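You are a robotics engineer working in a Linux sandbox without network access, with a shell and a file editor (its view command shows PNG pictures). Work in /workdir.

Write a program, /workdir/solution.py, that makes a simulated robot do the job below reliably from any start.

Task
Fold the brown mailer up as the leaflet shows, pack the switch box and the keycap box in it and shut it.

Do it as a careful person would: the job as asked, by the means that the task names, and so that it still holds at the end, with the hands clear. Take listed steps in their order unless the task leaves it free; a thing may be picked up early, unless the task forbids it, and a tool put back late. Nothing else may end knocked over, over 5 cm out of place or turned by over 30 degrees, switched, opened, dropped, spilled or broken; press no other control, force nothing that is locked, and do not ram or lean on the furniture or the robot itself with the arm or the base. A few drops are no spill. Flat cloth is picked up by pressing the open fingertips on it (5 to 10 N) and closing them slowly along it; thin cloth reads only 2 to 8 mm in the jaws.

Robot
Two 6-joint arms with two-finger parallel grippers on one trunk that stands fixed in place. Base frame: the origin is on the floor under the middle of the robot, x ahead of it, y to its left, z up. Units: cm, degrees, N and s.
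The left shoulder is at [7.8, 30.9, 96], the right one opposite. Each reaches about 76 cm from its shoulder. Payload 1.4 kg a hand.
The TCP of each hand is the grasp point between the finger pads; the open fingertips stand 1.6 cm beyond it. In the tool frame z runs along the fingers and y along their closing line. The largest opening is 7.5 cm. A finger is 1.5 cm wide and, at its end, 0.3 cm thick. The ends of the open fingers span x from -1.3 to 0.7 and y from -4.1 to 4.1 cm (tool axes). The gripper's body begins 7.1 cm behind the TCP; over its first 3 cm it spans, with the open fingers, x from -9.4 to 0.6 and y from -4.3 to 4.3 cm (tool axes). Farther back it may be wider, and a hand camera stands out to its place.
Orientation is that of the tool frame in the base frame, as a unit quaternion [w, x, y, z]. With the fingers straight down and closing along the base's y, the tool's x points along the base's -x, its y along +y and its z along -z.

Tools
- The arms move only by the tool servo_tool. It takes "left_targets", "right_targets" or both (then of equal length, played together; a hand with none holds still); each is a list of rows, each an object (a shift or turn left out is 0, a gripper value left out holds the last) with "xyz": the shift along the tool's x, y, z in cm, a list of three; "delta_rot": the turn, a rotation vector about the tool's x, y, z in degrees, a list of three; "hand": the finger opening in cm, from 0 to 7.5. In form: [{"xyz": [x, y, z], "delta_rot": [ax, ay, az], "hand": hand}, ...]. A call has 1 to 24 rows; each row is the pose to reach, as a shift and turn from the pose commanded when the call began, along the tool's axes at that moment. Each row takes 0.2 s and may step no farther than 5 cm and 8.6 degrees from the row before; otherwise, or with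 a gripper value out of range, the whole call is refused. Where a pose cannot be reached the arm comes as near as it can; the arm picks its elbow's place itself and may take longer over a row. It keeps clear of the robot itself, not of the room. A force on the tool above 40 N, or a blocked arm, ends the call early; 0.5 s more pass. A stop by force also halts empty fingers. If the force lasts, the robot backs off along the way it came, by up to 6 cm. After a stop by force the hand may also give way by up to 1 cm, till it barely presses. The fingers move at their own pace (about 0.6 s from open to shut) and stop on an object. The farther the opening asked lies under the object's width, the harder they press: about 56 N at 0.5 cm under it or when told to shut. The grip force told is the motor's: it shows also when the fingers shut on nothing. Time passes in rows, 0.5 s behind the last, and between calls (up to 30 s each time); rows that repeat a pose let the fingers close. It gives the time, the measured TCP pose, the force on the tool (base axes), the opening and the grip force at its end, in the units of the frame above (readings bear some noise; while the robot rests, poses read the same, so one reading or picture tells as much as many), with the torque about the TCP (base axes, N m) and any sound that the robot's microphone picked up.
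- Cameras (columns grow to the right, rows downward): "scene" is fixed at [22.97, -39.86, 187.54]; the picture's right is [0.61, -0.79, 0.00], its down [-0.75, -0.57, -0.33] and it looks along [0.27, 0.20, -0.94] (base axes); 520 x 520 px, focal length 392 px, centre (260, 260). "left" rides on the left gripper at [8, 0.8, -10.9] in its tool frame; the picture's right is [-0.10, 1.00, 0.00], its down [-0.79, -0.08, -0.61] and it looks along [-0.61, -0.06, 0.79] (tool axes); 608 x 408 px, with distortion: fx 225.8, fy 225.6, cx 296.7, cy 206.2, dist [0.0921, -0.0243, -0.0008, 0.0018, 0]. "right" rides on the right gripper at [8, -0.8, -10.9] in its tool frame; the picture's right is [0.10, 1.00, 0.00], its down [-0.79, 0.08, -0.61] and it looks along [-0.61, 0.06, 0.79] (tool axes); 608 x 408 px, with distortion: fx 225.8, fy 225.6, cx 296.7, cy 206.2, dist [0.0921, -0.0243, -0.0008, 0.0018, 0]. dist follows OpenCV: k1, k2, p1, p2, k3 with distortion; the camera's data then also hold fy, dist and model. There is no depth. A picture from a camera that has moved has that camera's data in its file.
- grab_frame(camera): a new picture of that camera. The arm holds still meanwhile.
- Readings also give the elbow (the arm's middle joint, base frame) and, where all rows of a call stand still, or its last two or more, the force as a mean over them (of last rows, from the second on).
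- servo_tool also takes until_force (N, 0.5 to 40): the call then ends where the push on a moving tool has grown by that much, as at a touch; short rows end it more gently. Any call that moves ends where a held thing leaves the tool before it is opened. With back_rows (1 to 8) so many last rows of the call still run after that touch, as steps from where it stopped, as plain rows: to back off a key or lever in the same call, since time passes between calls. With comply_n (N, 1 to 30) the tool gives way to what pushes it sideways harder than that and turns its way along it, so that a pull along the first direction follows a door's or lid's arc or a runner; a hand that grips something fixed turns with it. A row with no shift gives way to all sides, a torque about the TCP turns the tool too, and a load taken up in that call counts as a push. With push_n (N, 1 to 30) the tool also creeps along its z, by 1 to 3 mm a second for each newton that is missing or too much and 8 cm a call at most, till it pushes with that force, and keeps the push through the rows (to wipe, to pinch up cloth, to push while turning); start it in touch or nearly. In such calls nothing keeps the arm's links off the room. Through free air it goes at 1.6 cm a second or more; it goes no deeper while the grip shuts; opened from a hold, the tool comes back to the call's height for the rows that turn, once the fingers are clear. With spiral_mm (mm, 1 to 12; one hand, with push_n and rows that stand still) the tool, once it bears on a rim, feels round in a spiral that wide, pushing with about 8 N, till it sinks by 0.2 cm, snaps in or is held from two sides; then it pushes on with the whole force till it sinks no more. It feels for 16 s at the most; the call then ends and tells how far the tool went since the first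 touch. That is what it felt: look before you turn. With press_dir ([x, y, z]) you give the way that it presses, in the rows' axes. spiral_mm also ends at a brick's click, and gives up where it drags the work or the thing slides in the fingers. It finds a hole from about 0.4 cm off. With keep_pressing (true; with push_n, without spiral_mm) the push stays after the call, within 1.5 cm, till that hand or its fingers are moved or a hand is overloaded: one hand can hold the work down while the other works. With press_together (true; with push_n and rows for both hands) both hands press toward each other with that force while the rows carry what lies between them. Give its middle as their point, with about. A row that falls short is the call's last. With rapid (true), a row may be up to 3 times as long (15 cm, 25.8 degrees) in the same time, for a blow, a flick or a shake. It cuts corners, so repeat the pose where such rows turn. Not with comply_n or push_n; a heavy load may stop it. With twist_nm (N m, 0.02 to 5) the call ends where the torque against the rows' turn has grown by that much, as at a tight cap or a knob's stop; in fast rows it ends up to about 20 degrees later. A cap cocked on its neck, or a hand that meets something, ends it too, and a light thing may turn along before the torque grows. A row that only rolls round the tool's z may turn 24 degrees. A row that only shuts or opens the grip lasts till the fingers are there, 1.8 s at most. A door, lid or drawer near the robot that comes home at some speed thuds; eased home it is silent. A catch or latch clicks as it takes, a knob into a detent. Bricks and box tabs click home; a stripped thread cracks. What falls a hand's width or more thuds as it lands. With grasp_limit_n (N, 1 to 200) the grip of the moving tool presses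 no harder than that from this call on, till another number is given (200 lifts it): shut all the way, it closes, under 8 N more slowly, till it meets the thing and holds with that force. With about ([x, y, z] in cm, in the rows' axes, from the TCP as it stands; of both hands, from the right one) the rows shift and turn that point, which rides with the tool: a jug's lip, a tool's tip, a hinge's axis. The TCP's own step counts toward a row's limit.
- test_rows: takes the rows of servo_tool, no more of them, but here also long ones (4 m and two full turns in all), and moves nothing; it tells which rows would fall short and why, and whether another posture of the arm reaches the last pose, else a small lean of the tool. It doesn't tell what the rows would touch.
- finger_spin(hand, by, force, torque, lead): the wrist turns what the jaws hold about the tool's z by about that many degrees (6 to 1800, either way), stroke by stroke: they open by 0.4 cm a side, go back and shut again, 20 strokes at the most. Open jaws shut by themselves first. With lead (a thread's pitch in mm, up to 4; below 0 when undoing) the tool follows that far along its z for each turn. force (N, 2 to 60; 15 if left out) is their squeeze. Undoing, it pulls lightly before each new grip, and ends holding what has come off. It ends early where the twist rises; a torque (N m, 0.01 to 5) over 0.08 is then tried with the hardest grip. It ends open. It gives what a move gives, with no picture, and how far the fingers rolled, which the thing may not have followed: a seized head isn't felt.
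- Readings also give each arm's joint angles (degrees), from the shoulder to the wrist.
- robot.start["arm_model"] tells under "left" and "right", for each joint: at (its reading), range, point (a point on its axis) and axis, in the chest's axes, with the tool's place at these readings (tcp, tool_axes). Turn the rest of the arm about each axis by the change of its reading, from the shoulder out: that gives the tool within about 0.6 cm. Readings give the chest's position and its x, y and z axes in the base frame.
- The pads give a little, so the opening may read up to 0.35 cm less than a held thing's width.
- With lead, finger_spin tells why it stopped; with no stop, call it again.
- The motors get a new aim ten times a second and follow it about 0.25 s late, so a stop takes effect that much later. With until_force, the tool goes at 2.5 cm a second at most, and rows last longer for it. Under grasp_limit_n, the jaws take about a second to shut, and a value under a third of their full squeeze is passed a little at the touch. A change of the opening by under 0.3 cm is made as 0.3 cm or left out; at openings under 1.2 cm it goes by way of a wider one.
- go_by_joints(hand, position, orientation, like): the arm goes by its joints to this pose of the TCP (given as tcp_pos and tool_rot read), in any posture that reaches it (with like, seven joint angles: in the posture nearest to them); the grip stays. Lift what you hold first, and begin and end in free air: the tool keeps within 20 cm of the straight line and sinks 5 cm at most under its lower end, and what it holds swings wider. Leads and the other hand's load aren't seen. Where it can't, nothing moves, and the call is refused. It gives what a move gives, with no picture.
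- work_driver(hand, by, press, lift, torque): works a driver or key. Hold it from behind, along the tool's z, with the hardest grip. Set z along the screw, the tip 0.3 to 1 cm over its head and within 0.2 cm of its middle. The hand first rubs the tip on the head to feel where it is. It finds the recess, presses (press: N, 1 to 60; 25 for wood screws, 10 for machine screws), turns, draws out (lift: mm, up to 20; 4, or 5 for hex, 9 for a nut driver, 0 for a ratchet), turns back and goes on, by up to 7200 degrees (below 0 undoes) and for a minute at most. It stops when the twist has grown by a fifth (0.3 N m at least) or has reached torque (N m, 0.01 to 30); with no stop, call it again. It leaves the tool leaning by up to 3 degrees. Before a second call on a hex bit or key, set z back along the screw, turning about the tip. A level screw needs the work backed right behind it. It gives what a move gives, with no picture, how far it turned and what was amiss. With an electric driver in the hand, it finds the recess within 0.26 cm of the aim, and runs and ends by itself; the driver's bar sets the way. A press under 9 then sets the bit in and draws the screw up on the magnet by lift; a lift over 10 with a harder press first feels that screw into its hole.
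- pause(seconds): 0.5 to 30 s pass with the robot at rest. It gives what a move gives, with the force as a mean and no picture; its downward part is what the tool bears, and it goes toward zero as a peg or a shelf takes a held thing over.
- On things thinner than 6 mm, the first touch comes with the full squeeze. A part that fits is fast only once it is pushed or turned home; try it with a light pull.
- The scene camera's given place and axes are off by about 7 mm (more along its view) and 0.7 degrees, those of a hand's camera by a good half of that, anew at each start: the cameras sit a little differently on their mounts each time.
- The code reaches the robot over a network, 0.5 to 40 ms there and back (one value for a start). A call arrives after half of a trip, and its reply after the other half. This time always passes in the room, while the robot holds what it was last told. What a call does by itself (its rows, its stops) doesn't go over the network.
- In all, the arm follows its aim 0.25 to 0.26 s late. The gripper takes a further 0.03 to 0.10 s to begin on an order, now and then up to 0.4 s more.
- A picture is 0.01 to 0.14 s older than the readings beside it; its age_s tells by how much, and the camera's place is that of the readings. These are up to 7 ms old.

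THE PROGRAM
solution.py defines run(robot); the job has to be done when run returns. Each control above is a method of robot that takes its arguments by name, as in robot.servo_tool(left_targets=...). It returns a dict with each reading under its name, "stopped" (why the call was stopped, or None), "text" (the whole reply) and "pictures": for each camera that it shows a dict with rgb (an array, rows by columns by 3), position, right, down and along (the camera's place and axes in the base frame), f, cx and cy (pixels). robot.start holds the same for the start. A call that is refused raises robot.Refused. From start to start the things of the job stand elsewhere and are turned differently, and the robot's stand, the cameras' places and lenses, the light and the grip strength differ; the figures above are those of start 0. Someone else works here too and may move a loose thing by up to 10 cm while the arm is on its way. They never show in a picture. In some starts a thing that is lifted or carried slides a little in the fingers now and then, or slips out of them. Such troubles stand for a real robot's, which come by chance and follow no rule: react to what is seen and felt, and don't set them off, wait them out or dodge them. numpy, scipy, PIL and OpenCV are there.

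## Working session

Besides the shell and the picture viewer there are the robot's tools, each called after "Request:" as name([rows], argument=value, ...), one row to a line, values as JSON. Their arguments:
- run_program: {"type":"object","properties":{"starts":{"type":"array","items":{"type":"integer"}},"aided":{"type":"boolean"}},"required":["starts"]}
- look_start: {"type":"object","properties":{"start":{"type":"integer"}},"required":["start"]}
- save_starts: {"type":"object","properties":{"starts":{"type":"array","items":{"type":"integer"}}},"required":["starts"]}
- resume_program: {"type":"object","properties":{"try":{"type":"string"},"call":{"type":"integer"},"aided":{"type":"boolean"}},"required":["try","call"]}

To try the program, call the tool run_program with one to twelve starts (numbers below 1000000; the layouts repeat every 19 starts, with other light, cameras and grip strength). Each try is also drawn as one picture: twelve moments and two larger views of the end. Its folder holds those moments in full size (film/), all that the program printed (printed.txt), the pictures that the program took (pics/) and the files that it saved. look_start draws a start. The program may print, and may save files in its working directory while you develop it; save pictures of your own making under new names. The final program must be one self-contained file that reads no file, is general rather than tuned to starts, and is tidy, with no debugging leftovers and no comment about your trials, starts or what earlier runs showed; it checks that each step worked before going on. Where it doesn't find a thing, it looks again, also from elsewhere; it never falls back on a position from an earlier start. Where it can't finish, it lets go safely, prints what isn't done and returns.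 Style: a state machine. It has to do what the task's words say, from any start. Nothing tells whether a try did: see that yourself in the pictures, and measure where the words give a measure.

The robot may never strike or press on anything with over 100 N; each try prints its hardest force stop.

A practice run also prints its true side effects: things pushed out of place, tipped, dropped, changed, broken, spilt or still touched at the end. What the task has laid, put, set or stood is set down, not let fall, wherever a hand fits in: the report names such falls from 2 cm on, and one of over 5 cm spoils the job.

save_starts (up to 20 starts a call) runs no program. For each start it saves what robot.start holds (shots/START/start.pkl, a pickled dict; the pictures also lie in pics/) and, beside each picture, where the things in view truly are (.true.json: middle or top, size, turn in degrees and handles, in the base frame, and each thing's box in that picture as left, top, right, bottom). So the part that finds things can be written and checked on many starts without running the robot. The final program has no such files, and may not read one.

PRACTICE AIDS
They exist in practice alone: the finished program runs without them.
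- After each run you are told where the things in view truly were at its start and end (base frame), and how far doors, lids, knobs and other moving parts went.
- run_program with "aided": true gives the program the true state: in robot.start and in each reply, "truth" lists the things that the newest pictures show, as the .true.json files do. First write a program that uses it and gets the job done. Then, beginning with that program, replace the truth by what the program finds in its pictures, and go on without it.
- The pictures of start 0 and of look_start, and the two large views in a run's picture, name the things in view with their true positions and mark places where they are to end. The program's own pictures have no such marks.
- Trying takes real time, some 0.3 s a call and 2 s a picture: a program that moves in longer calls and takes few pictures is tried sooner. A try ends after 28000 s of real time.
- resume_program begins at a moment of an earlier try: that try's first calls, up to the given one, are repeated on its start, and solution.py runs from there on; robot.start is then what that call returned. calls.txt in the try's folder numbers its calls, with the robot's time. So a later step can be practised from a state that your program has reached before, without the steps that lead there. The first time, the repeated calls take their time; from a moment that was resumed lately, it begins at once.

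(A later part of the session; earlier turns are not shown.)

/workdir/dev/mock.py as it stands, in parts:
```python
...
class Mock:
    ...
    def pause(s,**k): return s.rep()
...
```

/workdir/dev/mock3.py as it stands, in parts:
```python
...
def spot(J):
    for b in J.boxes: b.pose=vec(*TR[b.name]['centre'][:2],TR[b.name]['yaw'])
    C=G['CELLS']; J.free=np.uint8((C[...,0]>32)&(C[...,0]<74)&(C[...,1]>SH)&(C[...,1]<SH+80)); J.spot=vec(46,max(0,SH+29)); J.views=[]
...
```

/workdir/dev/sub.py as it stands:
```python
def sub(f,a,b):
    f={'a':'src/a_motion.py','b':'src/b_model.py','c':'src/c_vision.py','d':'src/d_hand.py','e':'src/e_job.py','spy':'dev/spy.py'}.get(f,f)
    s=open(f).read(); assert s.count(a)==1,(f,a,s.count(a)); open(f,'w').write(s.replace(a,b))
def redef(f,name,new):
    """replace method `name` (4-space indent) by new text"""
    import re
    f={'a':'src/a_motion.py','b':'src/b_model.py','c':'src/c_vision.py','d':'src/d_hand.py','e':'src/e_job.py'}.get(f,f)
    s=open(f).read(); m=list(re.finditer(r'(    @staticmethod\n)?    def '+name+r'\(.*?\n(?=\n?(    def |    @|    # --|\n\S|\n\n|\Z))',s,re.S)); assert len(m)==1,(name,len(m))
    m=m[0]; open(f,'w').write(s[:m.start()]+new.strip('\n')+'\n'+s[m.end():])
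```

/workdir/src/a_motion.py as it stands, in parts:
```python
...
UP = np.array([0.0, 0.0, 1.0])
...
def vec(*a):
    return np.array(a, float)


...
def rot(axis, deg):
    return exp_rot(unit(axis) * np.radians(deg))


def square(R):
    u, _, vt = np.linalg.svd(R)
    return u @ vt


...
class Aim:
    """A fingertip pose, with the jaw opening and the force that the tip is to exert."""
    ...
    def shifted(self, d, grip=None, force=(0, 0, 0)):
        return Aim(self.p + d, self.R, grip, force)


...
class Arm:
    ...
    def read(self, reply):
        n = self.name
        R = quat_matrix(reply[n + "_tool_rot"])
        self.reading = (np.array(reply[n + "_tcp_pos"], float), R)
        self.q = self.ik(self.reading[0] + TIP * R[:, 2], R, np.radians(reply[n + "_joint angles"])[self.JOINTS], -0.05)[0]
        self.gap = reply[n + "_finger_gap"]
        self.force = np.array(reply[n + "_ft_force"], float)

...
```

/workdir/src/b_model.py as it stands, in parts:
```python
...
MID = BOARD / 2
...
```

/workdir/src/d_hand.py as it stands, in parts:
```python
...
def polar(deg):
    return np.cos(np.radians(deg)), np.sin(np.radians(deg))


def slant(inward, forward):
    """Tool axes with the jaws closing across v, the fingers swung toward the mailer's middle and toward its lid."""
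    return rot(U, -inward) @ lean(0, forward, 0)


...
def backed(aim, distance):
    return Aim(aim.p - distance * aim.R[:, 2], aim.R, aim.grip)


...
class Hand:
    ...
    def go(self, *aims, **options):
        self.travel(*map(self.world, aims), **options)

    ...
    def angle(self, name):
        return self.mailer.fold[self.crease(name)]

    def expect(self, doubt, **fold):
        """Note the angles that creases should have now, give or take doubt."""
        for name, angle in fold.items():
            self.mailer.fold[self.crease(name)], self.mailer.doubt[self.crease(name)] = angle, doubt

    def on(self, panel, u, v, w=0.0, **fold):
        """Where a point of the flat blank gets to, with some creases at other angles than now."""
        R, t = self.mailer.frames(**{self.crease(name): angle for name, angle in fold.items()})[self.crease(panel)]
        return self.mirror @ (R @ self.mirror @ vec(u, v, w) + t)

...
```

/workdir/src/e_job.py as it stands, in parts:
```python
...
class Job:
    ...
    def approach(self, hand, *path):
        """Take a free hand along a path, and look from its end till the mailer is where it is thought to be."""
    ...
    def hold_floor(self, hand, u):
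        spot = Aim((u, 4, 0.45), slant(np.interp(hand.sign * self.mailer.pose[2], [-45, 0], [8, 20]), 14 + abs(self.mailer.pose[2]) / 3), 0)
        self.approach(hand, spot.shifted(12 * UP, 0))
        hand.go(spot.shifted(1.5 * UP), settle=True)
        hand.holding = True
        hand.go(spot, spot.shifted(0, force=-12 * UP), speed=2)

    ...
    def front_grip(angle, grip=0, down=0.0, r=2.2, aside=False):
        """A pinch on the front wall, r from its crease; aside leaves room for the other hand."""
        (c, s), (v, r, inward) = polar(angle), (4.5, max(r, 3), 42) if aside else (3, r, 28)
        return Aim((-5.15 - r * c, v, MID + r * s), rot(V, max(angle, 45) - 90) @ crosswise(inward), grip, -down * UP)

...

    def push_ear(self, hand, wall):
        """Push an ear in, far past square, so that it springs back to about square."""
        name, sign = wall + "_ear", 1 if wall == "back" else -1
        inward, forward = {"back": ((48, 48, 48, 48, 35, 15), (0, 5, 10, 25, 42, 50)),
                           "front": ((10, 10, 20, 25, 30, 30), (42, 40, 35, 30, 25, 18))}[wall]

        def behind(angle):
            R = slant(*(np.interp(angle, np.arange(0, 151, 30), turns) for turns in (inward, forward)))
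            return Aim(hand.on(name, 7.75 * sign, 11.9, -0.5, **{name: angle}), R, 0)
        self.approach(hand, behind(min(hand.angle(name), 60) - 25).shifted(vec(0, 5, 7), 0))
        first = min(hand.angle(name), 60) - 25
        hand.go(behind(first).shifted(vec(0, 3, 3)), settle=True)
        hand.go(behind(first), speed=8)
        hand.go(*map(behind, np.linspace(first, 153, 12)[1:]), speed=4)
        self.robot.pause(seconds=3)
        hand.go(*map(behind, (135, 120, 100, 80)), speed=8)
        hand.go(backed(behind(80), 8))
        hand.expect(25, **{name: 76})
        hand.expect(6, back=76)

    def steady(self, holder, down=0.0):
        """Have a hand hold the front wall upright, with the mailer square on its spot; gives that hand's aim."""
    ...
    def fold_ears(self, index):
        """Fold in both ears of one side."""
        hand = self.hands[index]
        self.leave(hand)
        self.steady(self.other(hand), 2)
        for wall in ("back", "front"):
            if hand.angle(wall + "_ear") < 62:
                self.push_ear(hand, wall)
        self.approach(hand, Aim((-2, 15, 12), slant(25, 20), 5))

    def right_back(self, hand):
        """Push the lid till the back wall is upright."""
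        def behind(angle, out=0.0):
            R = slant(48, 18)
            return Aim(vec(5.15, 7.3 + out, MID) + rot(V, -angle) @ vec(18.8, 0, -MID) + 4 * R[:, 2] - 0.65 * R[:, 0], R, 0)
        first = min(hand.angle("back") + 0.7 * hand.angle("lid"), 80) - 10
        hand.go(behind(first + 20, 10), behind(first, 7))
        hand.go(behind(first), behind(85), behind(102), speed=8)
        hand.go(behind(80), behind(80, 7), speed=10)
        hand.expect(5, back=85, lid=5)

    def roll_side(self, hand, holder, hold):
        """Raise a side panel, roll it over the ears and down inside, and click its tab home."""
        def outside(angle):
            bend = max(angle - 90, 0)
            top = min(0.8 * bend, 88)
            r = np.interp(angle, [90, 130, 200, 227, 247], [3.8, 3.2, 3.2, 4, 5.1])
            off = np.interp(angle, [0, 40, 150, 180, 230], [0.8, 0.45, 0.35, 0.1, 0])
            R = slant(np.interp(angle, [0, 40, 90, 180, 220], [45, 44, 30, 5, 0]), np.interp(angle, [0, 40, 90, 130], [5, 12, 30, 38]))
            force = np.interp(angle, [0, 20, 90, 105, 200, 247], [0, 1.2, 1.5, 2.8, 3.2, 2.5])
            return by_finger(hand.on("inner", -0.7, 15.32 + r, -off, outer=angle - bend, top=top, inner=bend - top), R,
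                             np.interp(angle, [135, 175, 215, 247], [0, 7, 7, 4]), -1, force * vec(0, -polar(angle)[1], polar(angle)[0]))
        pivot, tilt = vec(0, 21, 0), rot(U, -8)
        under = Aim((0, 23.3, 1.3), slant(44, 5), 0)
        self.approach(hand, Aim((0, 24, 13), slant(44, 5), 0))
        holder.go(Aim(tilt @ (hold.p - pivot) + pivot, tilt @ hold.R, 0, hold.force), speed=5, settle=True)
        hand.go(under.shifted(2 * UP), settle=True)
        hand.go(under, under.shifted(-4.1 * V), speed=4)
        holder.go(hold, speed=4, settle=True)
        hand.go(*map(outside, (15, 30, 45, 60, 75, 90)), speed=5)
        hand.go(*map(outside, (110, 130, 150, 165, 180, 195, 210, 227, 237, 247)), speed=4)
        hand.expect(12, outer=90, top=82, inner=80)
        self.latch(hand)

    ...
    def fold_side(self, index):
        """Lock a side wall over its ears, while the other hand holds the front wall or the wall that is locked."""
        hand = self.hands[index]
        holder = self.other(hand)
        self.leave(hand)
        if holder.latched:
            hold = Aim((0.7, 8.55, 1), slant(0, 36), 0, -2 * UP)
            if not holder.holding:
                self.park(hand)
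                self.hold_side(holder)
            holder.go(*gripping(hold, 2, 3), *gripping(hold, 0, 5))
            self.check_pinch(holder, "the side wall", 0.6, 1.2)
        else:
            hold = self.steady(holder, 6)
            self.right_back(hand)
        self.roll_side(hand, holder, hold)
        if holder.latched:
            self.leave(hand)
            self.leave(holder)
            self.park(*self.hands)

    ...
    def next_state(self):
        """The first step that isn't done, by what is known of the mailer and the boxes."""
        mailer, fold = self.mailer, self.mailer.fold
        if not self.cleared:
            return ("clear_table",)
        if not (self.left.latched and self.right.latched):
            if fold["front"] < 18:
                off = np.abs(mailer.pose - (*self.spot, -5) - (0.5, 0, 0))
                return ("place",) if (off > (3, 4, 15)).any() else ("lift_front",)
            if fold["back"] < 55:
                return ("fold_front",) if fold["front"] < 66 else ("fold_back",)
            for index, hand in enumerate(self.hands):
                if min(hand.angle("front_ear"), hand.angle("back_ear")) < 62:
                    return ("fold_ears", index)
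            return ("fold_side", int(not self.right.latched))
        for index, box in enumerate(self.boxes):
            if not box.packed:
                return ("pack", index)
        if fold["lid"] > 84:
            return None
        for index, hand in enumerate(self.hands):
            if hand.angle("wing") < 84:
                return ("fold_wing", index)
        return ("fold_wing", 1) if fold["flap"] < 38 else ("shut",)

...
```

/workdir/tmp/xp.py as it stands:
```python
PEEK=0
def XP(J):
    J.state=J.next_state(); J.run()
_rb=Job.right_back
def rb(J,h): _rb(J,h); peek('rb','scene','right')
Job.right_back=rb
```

```bash
cd /workdir && cat > tmp/ed.py <<'E'
exec(open('dev/sub.py').read())
redef('e','push_ear','''
    def push_ear(self, hand, wall):
        """Push an ear in, far past square, so that it springs back to about square."""
        name, sign = wall + "_ear", 1 if wall == "back" else -1
        inward, forward = {"back": ((54, 54, 53, 44, 21, 8), (17, 22, 29, 37, 44, 50)),
                           "front": ((10, 10, 20, 25, 30, 30), (42, 40, 35, 30, 25, 18))}[wall]

        def behind(angle, force=0.0):
            R = slant(*(np.interp(angle, np.arange(0, 151, 30), turns) for turns in (inward, forward)))
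            c, s = polar(angle)
            return Aim(hand.on(name, 7.75 * sign, 11.9, -0.5, **{name: angle}), R, 0, (-sign * force * c, -force * s, 0))
        self.approach(hand, behind(min(hand.angle(name), 60) - 25).shifted(vec(0, 5, 7), 0))
        first = min(hand.angle(name), 60) - 25
        hand.go(behind(first).shifted(vec(0, 3, 3)), behind(first), speed=10)
        hand.go(*(behind(angle, np.clip(angle / 50, 0, 2.5)) for angle in np.linspace(first, 155, 12)[1:]), speed=4)
        self.robot.pause(seconds=8)
        hand.go(behind(135, 1), *map(behind, (120, 100, 80)), speed=8)
        hand.go(backed(behind(80), 8))
        hand.expect(20, **{name: 85})
        hand.expect(8, back=75)
''')
redef('e','right_back','''
    def right_back(self, hand):
        """Push the lid till the back wall is upright."""
        def behind(angle, out=0.0):
            R = slant(62, 30)
            return Aim(vec(5.15, 7.3 + out, MID) + rot(V, -angle) @ vec(18.8, 0, -MID) + 3 * R[:, 2] - 0.65 * R[:, 0], R, 0)
        first = min(hand.angle("back") + 0.7 * hand.angle("lid"), 80) - 10
        hand.go(behind(first + 20, 10), behind(first, 7))
        hand.go(behind(first), behind(85), behind(102), speed=8)
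        hand.go(behind(80), behind(80, 7), speed=10)
        hand.expect(5, back=85, lid=2)
''')
sub('e','''    def roll_side(self, hand, holder, hold):''','''    def roll_side(self, hand, holder, loose, hold):''')
sub('e','''        holder.go(Aim(tilt @ (hold.p - pivot) + pivot, tilt @ hold.R, 0, hold.force), speed=5, settle=True)''','''        holder.go(Aim(tilt @ (hold.p - pivot) + pivot, tilt @ hold.R, 0), speed=5, settle=True)''')
sub('e','''        holder.go(hold, speed=4, settle=True)
        hand.go(*map(outside, (15, 30, 45, 60, 75, 90)), speed=5)
''','''        holder.go(loose.shifted(0), loose, speed=4)
        hand.go(*map(outside, (15, 30, 45, 60, 75, 90)), speed=5)
        holder.go(hold, speed=4)
''')
sub('e','''            hold = Aim((0.7, 8.55, 1), slant(0, 36), 0, -2 * UP)
''','''            loose = hold = Aim((0.7, 8.55, 1), slant(0, 36), 0, -2 * UP)
''')
sub('e','''            hold = self.steady(holder, 6)
''','''            loose, hold = self.front_grip(82, down=5, aside=True), self.steady(holder, 5)
''')
sub('e','self.roll_side(hand, holder, hold)','self.roll_side(hand, holder, loose, hold)')
sub('e','''        for wall in ("back", "front"):
            if hand.angle(wall + "_ear") < 62:''','''        for wall in ("back", "front"):
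            if hand.angle(wall + "_ear") < 70:''')
sub('e','hand.angle("back_ear")) < 62:','hand.angle("back_ear")) < 70:')
sub('e','''        hand.go(spot, spot.shifted(0, force=-12 * UP), speed=2)''','''        hand.go(spot, spot.shifted(0, force=-12 * UP), speed=2)''')
E
python3 tmp/ed.py; sed -i 's/qd\[2\]<42: low(a.name\[0\]+.:elbow.,qd\[2\]-42)/qd[2]<50: low(a.name[0]+":elbow",qd[2]-50)/' dev/mock3.py; dev/mk 1 none; python3 dev/mock3.py 14 | cut -c1-900; dev/mk 1 pack runs/067_start14/st149.st tmp/xp.py
```

```text
== survey call 0 t0 
== calibrate call 0 t0 
== clear_table call 15 t0 
== place call 28 t0 
== lift_front call 35 t0  |lift_front:1160 l:table=0.8
== fold_front call 55 t0  |hold_front:1181 l:trunk=0.3 |fold_front:1199 l:table=0.7
== fold_back call 67 t0  |fold_back:1216 l:table=0.5 |fold_back:1224 l:table=0.5
== fold_ears 0 call 92 t0 
== fold_ears 1 call 116 t0 
== fold_side 1 call 141 t0 
== fold_side 0 call 156 t0 
== pack 0 call 172 t0  |carry:1191 lB:w+=0.6
== pack 1 call 196 t0  |approach:877 r:wrist=-2.0 r:ik=-8.2 |carry:1191 rB:L=0.0 rB:T=0.0 rB:w-=0.1
== fold_wing 0 call 221 t0  |bend_wing:1403 hands=0.8
== fold_wing 1 call 251 t0  |bend_wing:1403 hands=0.7 |approach:877 r:wrist=-0.1 |bend_flap:1433 r:wrist=-0.1
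== shut call 279 t0  |shut:1474 rB:T=0.7 |shut:1476 rB:L=0.2 rB:T=0.0 rB:w-=0.1 r:elbow=-17.8 r:wrist=-2.0 |shut:1476 r:elbow=-18.1
END 296 
```

Request:
resume_program(try="067_start14", call=149, aided=true)

```text
start 14: the program ran to its end; ended at 455 s after 119 calls; force stops 0; side effects: none; picture: runs/069_start14/film.png
truly, at the start (base frame, cm): brown mailer middle [36.1, 0.4, 74.1], turned -77.0 degrees; switch box middle [42.2, 24.4, 74.8], turned -14.0 degrees; brown mailer inside top [36.5, 0.5, 74.3], turned -77.0 degrees; keycap box middle [35.9, -25.5, 74.8], turned -23.0 degrees; brown mailer right front ear middle [30.9, -11.9, 74.1], turned to -0.0 degrees (shut 90.0, open 0.0); brown mailer left inner wall middle [31.9, 18.0, 74.1], turned to -0.0 degrees (shut 90.0, open 0.0); brown mailer left wall top middle [32.6, 15.0, 74.1], turned to -0.0 degrees (shut 90.0, open 0.0); brown mailer left outer wall middle [33.4, 11.8, 74.1], turned to -0.0 degrees (shut 90.0, open 0.0); brown mailer right outer wall middle [38.8, -11.0, 74.1], turned to -0.0 degrees (shut 90.0, open 0.0); brown mailer left back ear middle [41.3, 12.7, 74.1], turned to 0.0 degrees (shut 90.0, open 0.0); brown mailer right wall top middle [39.6, -14.2, 74.1], turned to -0.0 degrees (shut 90.0, open 0.0); brown mailer right inner wall middle [40.3, -17.2, 74.1], turned to -0.0 degrees (shut 90.0, open 0.0); brown mailer front wall middle [28.3, -1.5, 74.1], turned to 0.0 degrees (shut 90.0, open 0.0); brown mailer left front ear middle [25.9, 9.0, 74.1], turned to -0.0 degrees (shut 90.0, open 0.0); brown mailer left lid wing middle [49.3, 13.7, 74.1], turned to 0.0 degrees (shut 90.0, open 0.0); brown mailer right back ear middle [46.3, -8.2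, 74.1], turned to 0.0 degrees (shut 90.0, open 0.0)
truly, at the end (base frame, cm): brown mailer middle [47.6, 0.4, 74.1], turned -89.0 degrees; switch box middle [41.4, 30.5, 74.8], turned 19.0 degrees; brown mailer inside top [48.0, 0.4, 74.3], turned -89.0 degrees; keycap box middle [35.9, -25.5, 74.8], turned -23.0 degrees; folded teal t-shirt middle [46.4, -52.6, 76.9], turned -89.0 degrees; folded black t-shirt middle [48.1, -52.1, 74.9], turned -91.0 degrees; brown mailer left lid wing middle [52.6, 10.3, 85.0], turned to 1.1 degrees (shut 90.0, open 0.0); brown mailer right lid wing middle [53.1, -9.3, 85.0], turned to 1.0 degrees (shut 90.0, open 0.0); brown mailer left wall top middle [47.3, 8.9, 80.0], turned to 79.1 degrees (shut 90.0, open 0.0); brown mailer right wall top middle [47.8, -8.1, 80.0], turned to 80.2 degrees (shut 90.0, open 0.0); brown mailer left front ear middle [44.4, 8.8, 76.9], turned to 89.4 degrees (shut 90.0, open 0.0); brown mailer left outer wall middle [47.3, 9.2, 77.1], turned to 89.6 degrees (shut 90.0, open 0.0); brown mailer right outer wall middle [47.8, -8.5, 77.1], turned to 89.6 degrees (shut 90.0, open 0.0); brown mailer left inner wall middle [47.4, 8.5, 77.3], turned to 100.0 degrees (shut 90.0, open 0.0); brown mailer right inner wall middle [47.8, -7.7, 77.2], turned to 99.0 degrees (shut 90.0, open 0.0); brown mailer left back ear middle [50.3, 9.0, 76.9], turned to 89.4 degrees (shut 90.0, open 0.0)
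truly, parts that move: brown mailer right front ear turns from 90 (shut) to 0 (open) degrees: -0 at the start, -1.1 to 125.5 on the way, 89.4 at the end; brown mailer left inner wall turns from 90 (shut) to 0 (open) degrees: -0 at the start, -0 to 112 on the way, 100 at the end; brown mailer left wall top turns from 90 (shut) to 0 (open) degrees: -0 at the start, -0 to 89.5 on the way, 79.1 at the end; brown mailer left outer wall turns from 90 (shut) to 0 (open) degrees: -0 at the start, -0 to 90.3 on the way, 89.6 at the end; brown mailer right outer wall turns from 90 (shut) to 0 (open) degrees: -0 at the start, -0 to 90.3 on the way, 89.6 at the end; brown mailer left back ear turns from 90 (shut) to 0 (open) degrees: 0 at the start, -4.1 to 147.5 on the way, 89.4 at the end; brown mailer right wall top turns from 90 (shut) to 0 (open) degrees: -0 at the start, -0 to 94 on the way, 80.2 at the end; brown mailer right inner wall turns from 90 (shut) to 0 (open) degrees: -0 at the start, -0 to 108.3 on the way, 99 at the end
```

```bash
cd /workdir && dev/lg 1; R=$(ls -d runs/* | tail -1); grep -E "right_back|roll_side|latch|fold_side|push_ear.*(be|fe).=1" $R/trace.txt | cut -c1-150
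```

```text
#### runs/069_start14
== fold_ears 0 call 149 t238 M49.5,-1.6,27 B=85 be+=-4 F=84 fe+=-3| look 153 r q0.93 d-0.1,-0.0,-0.7 be-0/-10!| look 165 l q0.94 d-0.1,0.1,-0.6| look 173 l q1.08 d-0.3,0.0,-0.8| look 181 l q0.91 d-0.2,0.2,-0.5
== fold_ears 1 call 181 t300 M47.5,0.0,0 B=67 be+=87 be-=-10 F=91 fe+=74| look 186 l q0.95 d0.0,0.0,-0.2| look 196 r q0.96 d0.0,-0.2,0.2| look 204 r q1.25 d-0.3,-0.2,0.0| look 212 r q1.03 d-0.0,-0.3,-0.4 be-77/92!
== fold_side 1 call 212 t362 M47.2,0.2,0 B=66 be+=87 be-=92 F=91 fe+=74 fe-=74| peek 218 rb M47.2,0.2,0 B=86 be+=87 be-=92 F=91 fe+=74 fe-=74| look 221 r q0.96 d-0.2,-0.3,-0.3| call 231 ['stopped in row 3 (right hand): the held thing left the tool; the commanded pose is now the measured one']| call 232 ['stopped in row 3 (right hand): the held thing left the tool; the commanded pose is now the measured one']| call 234 ['heard: click', 'stopped in row 4 (right hand): the held thing left the tool; the commanded pose is now the measured one']
== fold_side 0 call 236 t400 M47.0,0.0,0 B=88 be+=87 be-=90 F=91 fe+=74 fe-=90 i-=99 o-=90| look 241 l q0.93 d-0.2,0.3,-1.0| call 255 ['stopped in row 5 (left hand): the held thing left the tool; the commanded pose is now the measured one']| call 263 ['heard: click']
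== pack 0 call 267 t454 M47.6,0.4,1 fe+=89 fe-=89 i+=100 o+=90 o-=90
END 268 M47.6,0.4,1 fe+=89 fe-=89 i+=100 o+=90 o-=90 swi 41.4,30.5,74.8 key 35.9,-25.5,74.8|
167 push_ear:1248   l(4.6,5.2,4.3) e(1.1,-0.5,1.2) g0.00 M47.6,0.0,0 B=63 be+=147
175 push_ear:1248   l(-2.8,7.2,2.3) e(0.4,1.5,-0.4) g0.00 M47.5,0.0,0 fe+=125
176 push_ear:1249 paus  M47.5,0.0,0 fe+=127
198 push_ear:1248   r(5.1,5.3,4.2) e(0.9,-0.4,0.9) g0.00 M47.3,0.1,0 B=59 be-=155 F=91
206 push_ear:1248   r(-2.9,7.3,2.2) e(0.2,1.6,-0.5) g0.00 M47.3,0.1,0 fe-=124
214 right_back:1283   r(18.0,12.3,14.7) e(0.2,0.0,0.1) g0.00 M47.2,0.2,0
215 right_back:1284   r(3.8,5.4,17.9) e(0.4,0.1,0.4) g0.00 M47.2,0.2,0 t2 B=93 F=93 L=8
216 right_back:1285   r(10.4,12.4,17.4) e(-0.2,0.1,-0.2) g0.00 M47.2,0.2,0 B=86 F=91 L=2
217 fold_side:1343 grab  M47.2,0.2,0
218 fold_side:1343 grab  M47.2,0.2,0
222 roll_side:1302   l(-5.2,5.4,5.1) e(-0.1,0.3,-0.3) g0.24 M46.8,0.2,0 t9 B=84 F=85 o+=4
223 roll_side:1302   l(-5.2,5.0,5.3) e(-0.1,-0.1,-0.1) g0.24 M46.8,0.1,0 t10
224 roll_side:1303   r(-0.1,23.4,3.4) e(-0.1,0.1,0.1) g0.00 M46.8,0.1,0 t10
225 roll_side:1303   r(0.1,23.3,3.3) e(0.1,-0.0,0.0) g0.00 M46.8,0.1,0 t10
226 roll_side:1304   r(-0.0,19.2,1.3) e(-0.0,0.0,-0.0) g0.00 M46.9,0.0,0 t10
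227 roll_side:1305   l(-5.7,4.7,3.1) e(-0.2,0.2,-0.0) g0.24 M47.0,0.2,0 F=82 i-=6 o+=1 o-=10 t-=7
228 roll_side:1306   r(-0.6,9.1,10.7) e(0.1,-0.3,0.3) g0.00 M47.0,0.2,0 fe-=88 o-=85
229 roll_side:1307   l(-5.3,4.8,3.0) e(-0.2,0.3,-0.1) g0.24 M46.9,0.2,0 F=91
230 roll_side:1308   r(-0.7,8.3,1.4) e(-0.0,0.3,0.0) g4.03 M46.9,0.2,0 be-=90 i-=68 o-=89 t-=94
231 latch:1319   r(-0.7,8.0,1.5) e(-0.3,-0.5,-0.4) g2.16 M46.9,0.0,0 i-=84 t-=83
232 latch:1319   r(-0.7,8.6,1.7) e(-0.3,0.1,-0.2) g1.08 M46.9,-0.1,0 i-=108 t-=70
233 latch:1319   r(-0.7,8.4,1.7) e(-0.3,-0.1,-0.2) g1.03 M46.9,-0.1,0
234 latch:1321   r(-0.4,8.4,1.1) e(-0.0,-0.1,0.6) g1.01 M47.0,0.0,0 B=88 i-=99 t-=80
235 latch:1321   r(-0.4,8.5,0.7) e(0.0,-0.0,0.2) g1.01 M47.0,0.0,0
236 latch:1322   r(-0.2,8.9,1.0) e(0.2,0.4,0.0) g2.52 M47.0,0.0,0
238 fold_side:1339   r(0.2,8.6,0.8) e(-0.5,0.1,-0.2) g0.84 M47.2,0.0,1
242 roll_side:1302   r(0.1,9.3,2.0) e(-0.6,0.4,-0.7) g0.84 M47.1,-0.2,0 t7
243 roll_side:1302   r(0.5,8.8,2.5) e(-0.2,-0.0,-0.2) g0.84 M47.5,0.1,0 t8
244 roll_side:1302   r(0.6,8.6,2.7) e(-0.1,-0.2,0.0) g0.84 M47.7,0.2,0 t8
245 roll_side:1302   r(1.0,8.7,3.0) e(0.3,-0.1,0.2) g0.84 M48.1,0.3,0 t8
246 roll_side:1303   l(-0.1,23.2,3.4) e(-0.1,-0.1,0.1) g0.00 M48.1,0.3,0 t8
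247 roll_side:1303   l(0.1,23.3,3.2) e(0.1,0.0,-0.1) g0.00 M48.1,0.3,0 t8
248 roll_side:1303   l(-0.1,23.3,3.2) e(-0.1,-0.0,-0.1) g0.00 M48.1,0.3,0 t8
249 roll_side:1303   l(-0.1,23.3,3.2) e(-0.1,0.0,-0.1) g0.00 M48.1,0.3,0 t8
250 roll_side:1304   l(-0.2,19.3,1.2) e(-0.2,0.1,-0.1) g0.00 M48.1,0.3,0 t8
251 roll_side:1305   r(0.6,8.6,0.9) e(-0.1,0.1,-0.1) g0.84 M47.9,0.1,0 i+=5 o+=10 t+=6
252 roll_side:1306   l(-0.8,9.1,10.8) e(-0.1,-0.3,0.4) g0.00 M47.8,0.1,1 F=87 fe+=88 o+=83 t+=7
253 roll_side:1307   r(0.6,8.7,0.9) e(-0.1,0.1,-0.1) g0.84 M47.8,0.1,1
254 roll_side:1308   l(-0.4,8.5,1.6) e(0.3,0.5,0.3) g4.03 M47.8,0.3,1 be+=89 i+=73 o+=89 t+=90
255 latch:1319   l(-0.4,8.6,1.8) e(0.0,0.1,-0.1) g0.84 M47.7,0.5,1 i+=111 t+=69
256 latch:1319   l(-0.4,8.4,1.9) e(-0.0,-0.1,-0.0) g0.84 M47.7,0.5,1
257 latch:1321   l(-0.6,8.4,1.5) e(-0.2,-0.1,1.0) g0.84 M47.7,0.5,1
258 latch:1322   l(-0.3,8.4,1.7) e(0.1,-0.1,0.7) g2.47 M47.7,0.5,1 i+=101
259 latch:1319   l(-0.0,8.4,2.2) e(0.4,-0.1,0.3) g0.86 M47.7,0.4,1 i+=112
260 latch:1321   l(-0.2,8.3,1.0) e(0.2,-0.2,0.5) g1.58 M47.7,0.3,1 i+=108
261 latch:1322   l(-0.1,8.4,1.2) e(0.3,-0.1,0.2) g2.52 M47.7,0.4,1 i+=103
262 latch:1319   l(-0.1,8.3,2.3) e(0.3,-0.2,0.4) g0.91 M47.7,0.4,1 i+=111
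263 latch:1321   l(-0.2,8.4,1.0) e(0.2,-0.1,0.5) g0.96 M47.7,0.4,1 i+=100 t+=80
264 latch:1322   l(-0.0,8.5,1.4) e(0.4,0.0,0.4) g2.54 M47.6,0.4,1
```

```bash
cd /workdir && cat src/a_motion.py
```

```text
import numpy as np
import cv2

HANDS = ("left", "right")
UP = np.array([0.0, 0.0, 1.0])
TIP = 1.4            # from the TCP to the fingertips, cm


# ---------------------------------------------------------------- geometry

def vec(*a):
    return np.array(a, float)


def unit(v):
    v = np.asarray(v, float)
    return v / np.linalg.norm(v)


def exp_rot(v):
    return cv2.Rodrigues(np.asarray(v, float))[0]


def log_rot(R):
    w = 0.5 * vec(R[2, 1] - R[1, 2], R[0, 2] - R[2, 0], R[1, 0] - R[0, 1])
    s, c = np.linalg.norm(w), 0.5 * (np.trace(R) - 1)
    if s < 1e-5:
        return w if c > 0 else cv2.Rodrigues(R)[0].ravel()
    return w * np.arctan2(s, c) / s


def rot(axis, deg):
    return exp_rot(unit(axis) * np.radians(deg))


def square(R):
    u, _, vt = np.linalg.svd(R)
    return u @ vt


def quat_matrix(q):
    w, x, y, z = unit(q)
    return np.array([[1 - 2 * (y * y + z * z), 2 * (x * y - w * z), 2 * (x * z + w * y)],
                     [2 * (x * y + w * z), 1 - 2 * (x * x + z * z), 2 * (y * z - w * x)],
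                     [2 * (x * z - w * y), 2 * (y * z + w * x), 1 - 2 * (x * x + y * y)]])


def heading(deg):
    return vec(np.cos(np.radians(deg)), np.sin(np.radians(deg)), 0)


def wrap(deg):
    return (deg + 180) % 360 - 180


def lean(toward, deg, yaw):
    """Tool axes: upright with the camera looking along yaw, then the fingers swung by deg toward a heading."""
    upright = np.column_stack([-heading(yaw), heading(yaw + 90), -UP])
    return rot(heading(toward - 90), deg) @ upright


class Aim:
    """A fingertip pose, with the jaw opening and the force that the tip is to exert."""

    def __init__(self, p, R, grip=None, force=(0, 0, 0)):
        self.p, self.R, self.grip, self.force = np.array(p, float), R, grip, np.array(force, float)

    def toward(self, other, s):
        R = self.R @ exp_rot(s * log_rot(self.R.T @ other.R))
        return Aim(self.p + s * (other.p - self.p), R, other.grip, self.force + s * (other.force - self.force))

    def shifted(self, d, grip=None, force=(0, 0, 0)):
        return Aim(self.p + d, self.R, grip, force)


# ---------------------------------------------------------------- arms

class Blocked(Exception):
    """A move ended early."""


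class Slipped(Blocked):
    """A move ended because the jaws lost what they held."""


class Arm:
    """One arm: kinematics, calibration, and aims that make up for the joints' friction and softness."""

    PLAY = np.radians([0.26, 0.12, 0.55, 0.45, 0.42, 0.38])     # lag of a moving joint behind its aim
    SAG = np.radians([0, 0.27, -0.1, 0, 0, 0])
    STIFFNESS = vec(80, 80, 80, 10, 10, 10) * 100               # N cm / rad
    JOINTS = [0, 1, 3, 4, 5, 6]

    def __init__(self, name, start):
        model, k = start["arm_model"][name], self.JOINTS
        chest = np.array(start["chest position"], float)
        self.name = name
        self.home = np.radians(model["at"])[k]
        self.limits = np.radians(model["range"])[k]
        self.points = np.array(model["point"])[k] + chest
        self.axes = np.array([unit(a) for a in np.array(model["axis"])[k]])
        self.R0 = square(np.array(model["tool_axes"]).T)
        self.p0 = np.array(model["tcp"]) + chest + TIP * self.R0[:, 2]
        self.offset = np.zeros(6)        # true joint angles less the read ones
        self.read(start)
        self.resync()

    def fk(self, q):
        """Fingertip place, tool axes and Jacobian."""
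        R, t, points, axes = np.eye(3), np.zeros(3), np.empty((6, 3)), np.empty((6, 3))
        for i in range(6):
            points[i], axes[i] = R @ self.points[i] + t, R @ self.axes[i]
            r = exp_rot(self.axes[i] * (q[i] - self.home[i]))
            t, R = t + R @ (self.points[i] - r @ self.points[i]), R @ r
        p = R @ self.p0 + t
        return p, R @ self.R0, np.vstack([np.cross(axes, p - points).T, axes.T])

    def ik(self, p, R, q, margin=0.0):
        """Joint angles nearest to a pose, and what is left of the error; the tip's place goes before its axes."""
        weight = vec(1, 1, 1, 6, 6, 6)
        low, high = self.limits[:, 0] + margin, self.limits[:, 1] - margin
        low[2] += 3 * margin
        for _ in range(40):
            here, axes, J = self.fk(q)
            e, J = weight * np.r_[p - here, log_rot(R @ axes.T)], weight[:, None] * J
            step = np.linalg.solve(J.T @ J + 0.3 * np.eye(6), J.T @ e)
            free = ~((q <= low) & (step < 0) | (q >= high) & (step > 0))
            if not free.all():
                J = J * free
                step = np.linalg.solve(J.T @ J + 0.3 * np.eye(6), J.T @ e)
            q = np.clip(q + step * min(1.0, 0.4 / (np.abs(step).max() + 1e-12)), low, high)
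            if np.abs(step).max() < 1e-4:
                break
        return q, np.linalg.norm(e)

    def read(self, reply):
        n = self.name
        R = quat_matrix(reply[n + "_tool_rot"])
        self.reading = (np.array(reply[n + "_tcp_pos"], float), R)
        self.q = self.ik(self.reading[0] + TIP * R[:, 2], R, np.radians(reply[n + "_joint angles"])[self.JOINTS], -0.05)[0]
        self.gap = reply[n + "_finger_gap"]
        self.force = np.array(reply[n + "_ft_force"], float)

    def pose(self):
        """Where the fingertips truly are."""
        return Aim(*self.fk(self.q + self.offset)[:2])

    def resync(self):
        self.sent = self.reading
        self.goal, self.q_goal = self.pose(), self.q.copy()
        self.lead, self.nudge, self.effort = np.zeros(6), np.zeros(6), np.zeros(6)

    def command(self, aim):
        """The TCP pose to send so that the fingertips get to aim."""
        q = self.ik(aim.p, aim.R, self.q_goal + self.offset, np.radians(5))[0] - self.offset
        step = q - self.q_goal
        self.lead = np.clip(self.lead + 6 * step / np.radians(0.5), -1, 1)
        self.nudge *= np.exp(-np.abs(step) / np.radians(2))
        self.goal, self.q_goal = aim, q
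        _, R, J = self.fk(q)
        shoulder = vec(0, 1, 0, 0, 0, 0) * np.radians(abs(J[2, 1] - np.cross(J[3:, 1], 13 * R[:, 2])[2]))
        q = q + self.lead * (self.PLAY + 0.019 * shoulder) + self.SAG - 0.01 * shoulder
        q = q + self.nudge + self.effort + J[:3].T @ aim.force / self.STIFFNESS
        p, R, _ = self.fk(np.clip(q, self.limits[:, 0] + 0.03, self.limits[:, 1] - 0.03))
        return p - TIP * R[:, 2], R

    def miss(self):
        return self.fk(self.q_goal + self.offset)[0] - self.pose().p

    def correct(self):
        """Lean each joint's aim toward what is left of its error."""
        J = self.fk(self.q_goal)[2] * vec(1, 1, 1, 12, 12, 12)[:, None]
        e = np.linalg.solve(J.T @ J + 60 * np.eye(6), J.T @ J @ (self.q_goal - self.q))
        off = np.abs(e) > np.radians(0.1)
        self.nudge = np.clip(self.nudge + 0.8 * e * (off & (self.lead * np.sign(e) > 0.7)), -0.05, 0.05)
        self.lead = np.where(off, np.sign(e), self.lead)

    def strain(self, most):
        """Push harder toward the aim, by no more than so many newtons."""
        levers = np.maximum(np.linalg.norm(self.fk(self.q_goal)[2][:3], axis=0), 6)
        effort = self.effort + 0.9 * (self.q_goal - self.q)
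        self.effort = np.clip(effort, -most * levers / self.STIFFNESS, most * levers / self.STIFFNESS)


class Rig:
    """Both arms, moved along paths of fingertip aims."""

    def __init__(self, robot):
        self.robot, self.reply, self.heard = robot, robot.start, ""
        self.arms = {h: Arm(h, robot.start) for h in HANDS}

    def take(self, reply):
        self.reply = reply
        self.heard += " ".join(line for line in reply["text"].split("\n") if "click" in line or "thud" in line)
        for arm in self.arms.values():
            arm.read(reply)

    def move(self, paths, speed=18.0, **options):
        """Play the hands' paths together, point by point; speed in cm/s."""
        paths = {h: p if isinstance(p, list) else [p] for h, p in paths.items()}
        rows = {h: [] for h in paths}
        for k in range(max(map(len, paths.values()))):
            legs = {h: (self.arms[h].goal, p[min(k, len(p) - 1)]) for h, p in paths.items()}
            count = max(max(np.linalg.norm(b.p - a.p) / (0.2 * speed), np.linalg.norm(log_rot(a.R.T @ b.R)) / 0.11,
                            np.linalg.norm(b.force - a.force) / 2.0, 1) for a, b in legs.values())
            count = int(np.ceil(count - 1e-6))
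            for i in range(1, count + 1):
                for h, (a, b) in legs.items():
                    rows[h].append((*self.arms[h].command(a.toward(b, i / count)), b.grip))
        self.send(rows, options)

    def send(self, rows, options):
        rows = self.subdivide(rows)
        for first in range(0, len(next(iter(rows.values()))), 24):
            targets = {}
            for h, line in rows.items():
                p0, R0 = self.arms[h].sent
                targets[h + "_targets"] = [
                    {"xyz": (R0.T @ (p - p0)).tolist(), "delta_rot": np.degrees(log_rot(R0.T @ R)).tolist(),
                     **({} if grip is None else {"hand": float(grip)})} for p, R, grip in line[first:first + 24]]
                self.arms[h].sent = line[first:first + 24][-1][:2]
            self.take(self.robot.servo_tool(**targets, **options))
            if self.reply["stopped"] or "out of reach" in self.reply["text"]:
                for h in rows:
                    self.arms[h].resync()
                why = self.reply["stopped"] or next(line for line in self.reply["text"].split("\n") if "out of reach" in line)
                raise (Slipped if "left the tool" in why else Blocked)(why)

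    def subdivide(self, rows):
        """Split the rows that step farther than the servo allows."""
        last = {h: Aim(*self.arms[h].sent) for h in rows}
        out = {h: [] for h in rows}
        for step in zip(*rows.values()):
            aims = {h: Aim(*row) for h, row in zip(rows, step)}
            count = int(1 + max(max(np.linalg.norm(a.p - last[h].p) / 4.7, np.linalg.norm(log_rot(last[h].R.T @ a.R)) / 0.14)
                                for h, a in aims.items()))
            for h, a in aims.items():
                out[h] += [(b.p, b.R, b.grip) for b in (last[h].toward(a, (i + 1) / count) for i in range(count))]
            last = aims
        return out

    def settle(self, hands, within=0.15, tries=3):
        """Bring the hands onto their aims by what the readings tell."""
        for _ in range(tries):
            off = [self.arms[h] for h in hands if np.linalg.norm(self.arms[h].miss()) > within]
            if not off:
                break
            for arm in off:
                arm.correct()
            self.move({arm.name: arm.goal for arm in off})

    def anchor(self, hand):
        """In free air, give the servo an absolute aim; rows count from it."""
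        self.arms[hand].resync()
        self.take(self.robot.go_by_joints(hand=hand, position=self.reply[hand + "_tcp_pos"],
                                          orientation=self.reply[hand + "_tool_rot"],
                                          like=self.reply[hand + "_joint angles"]))
```

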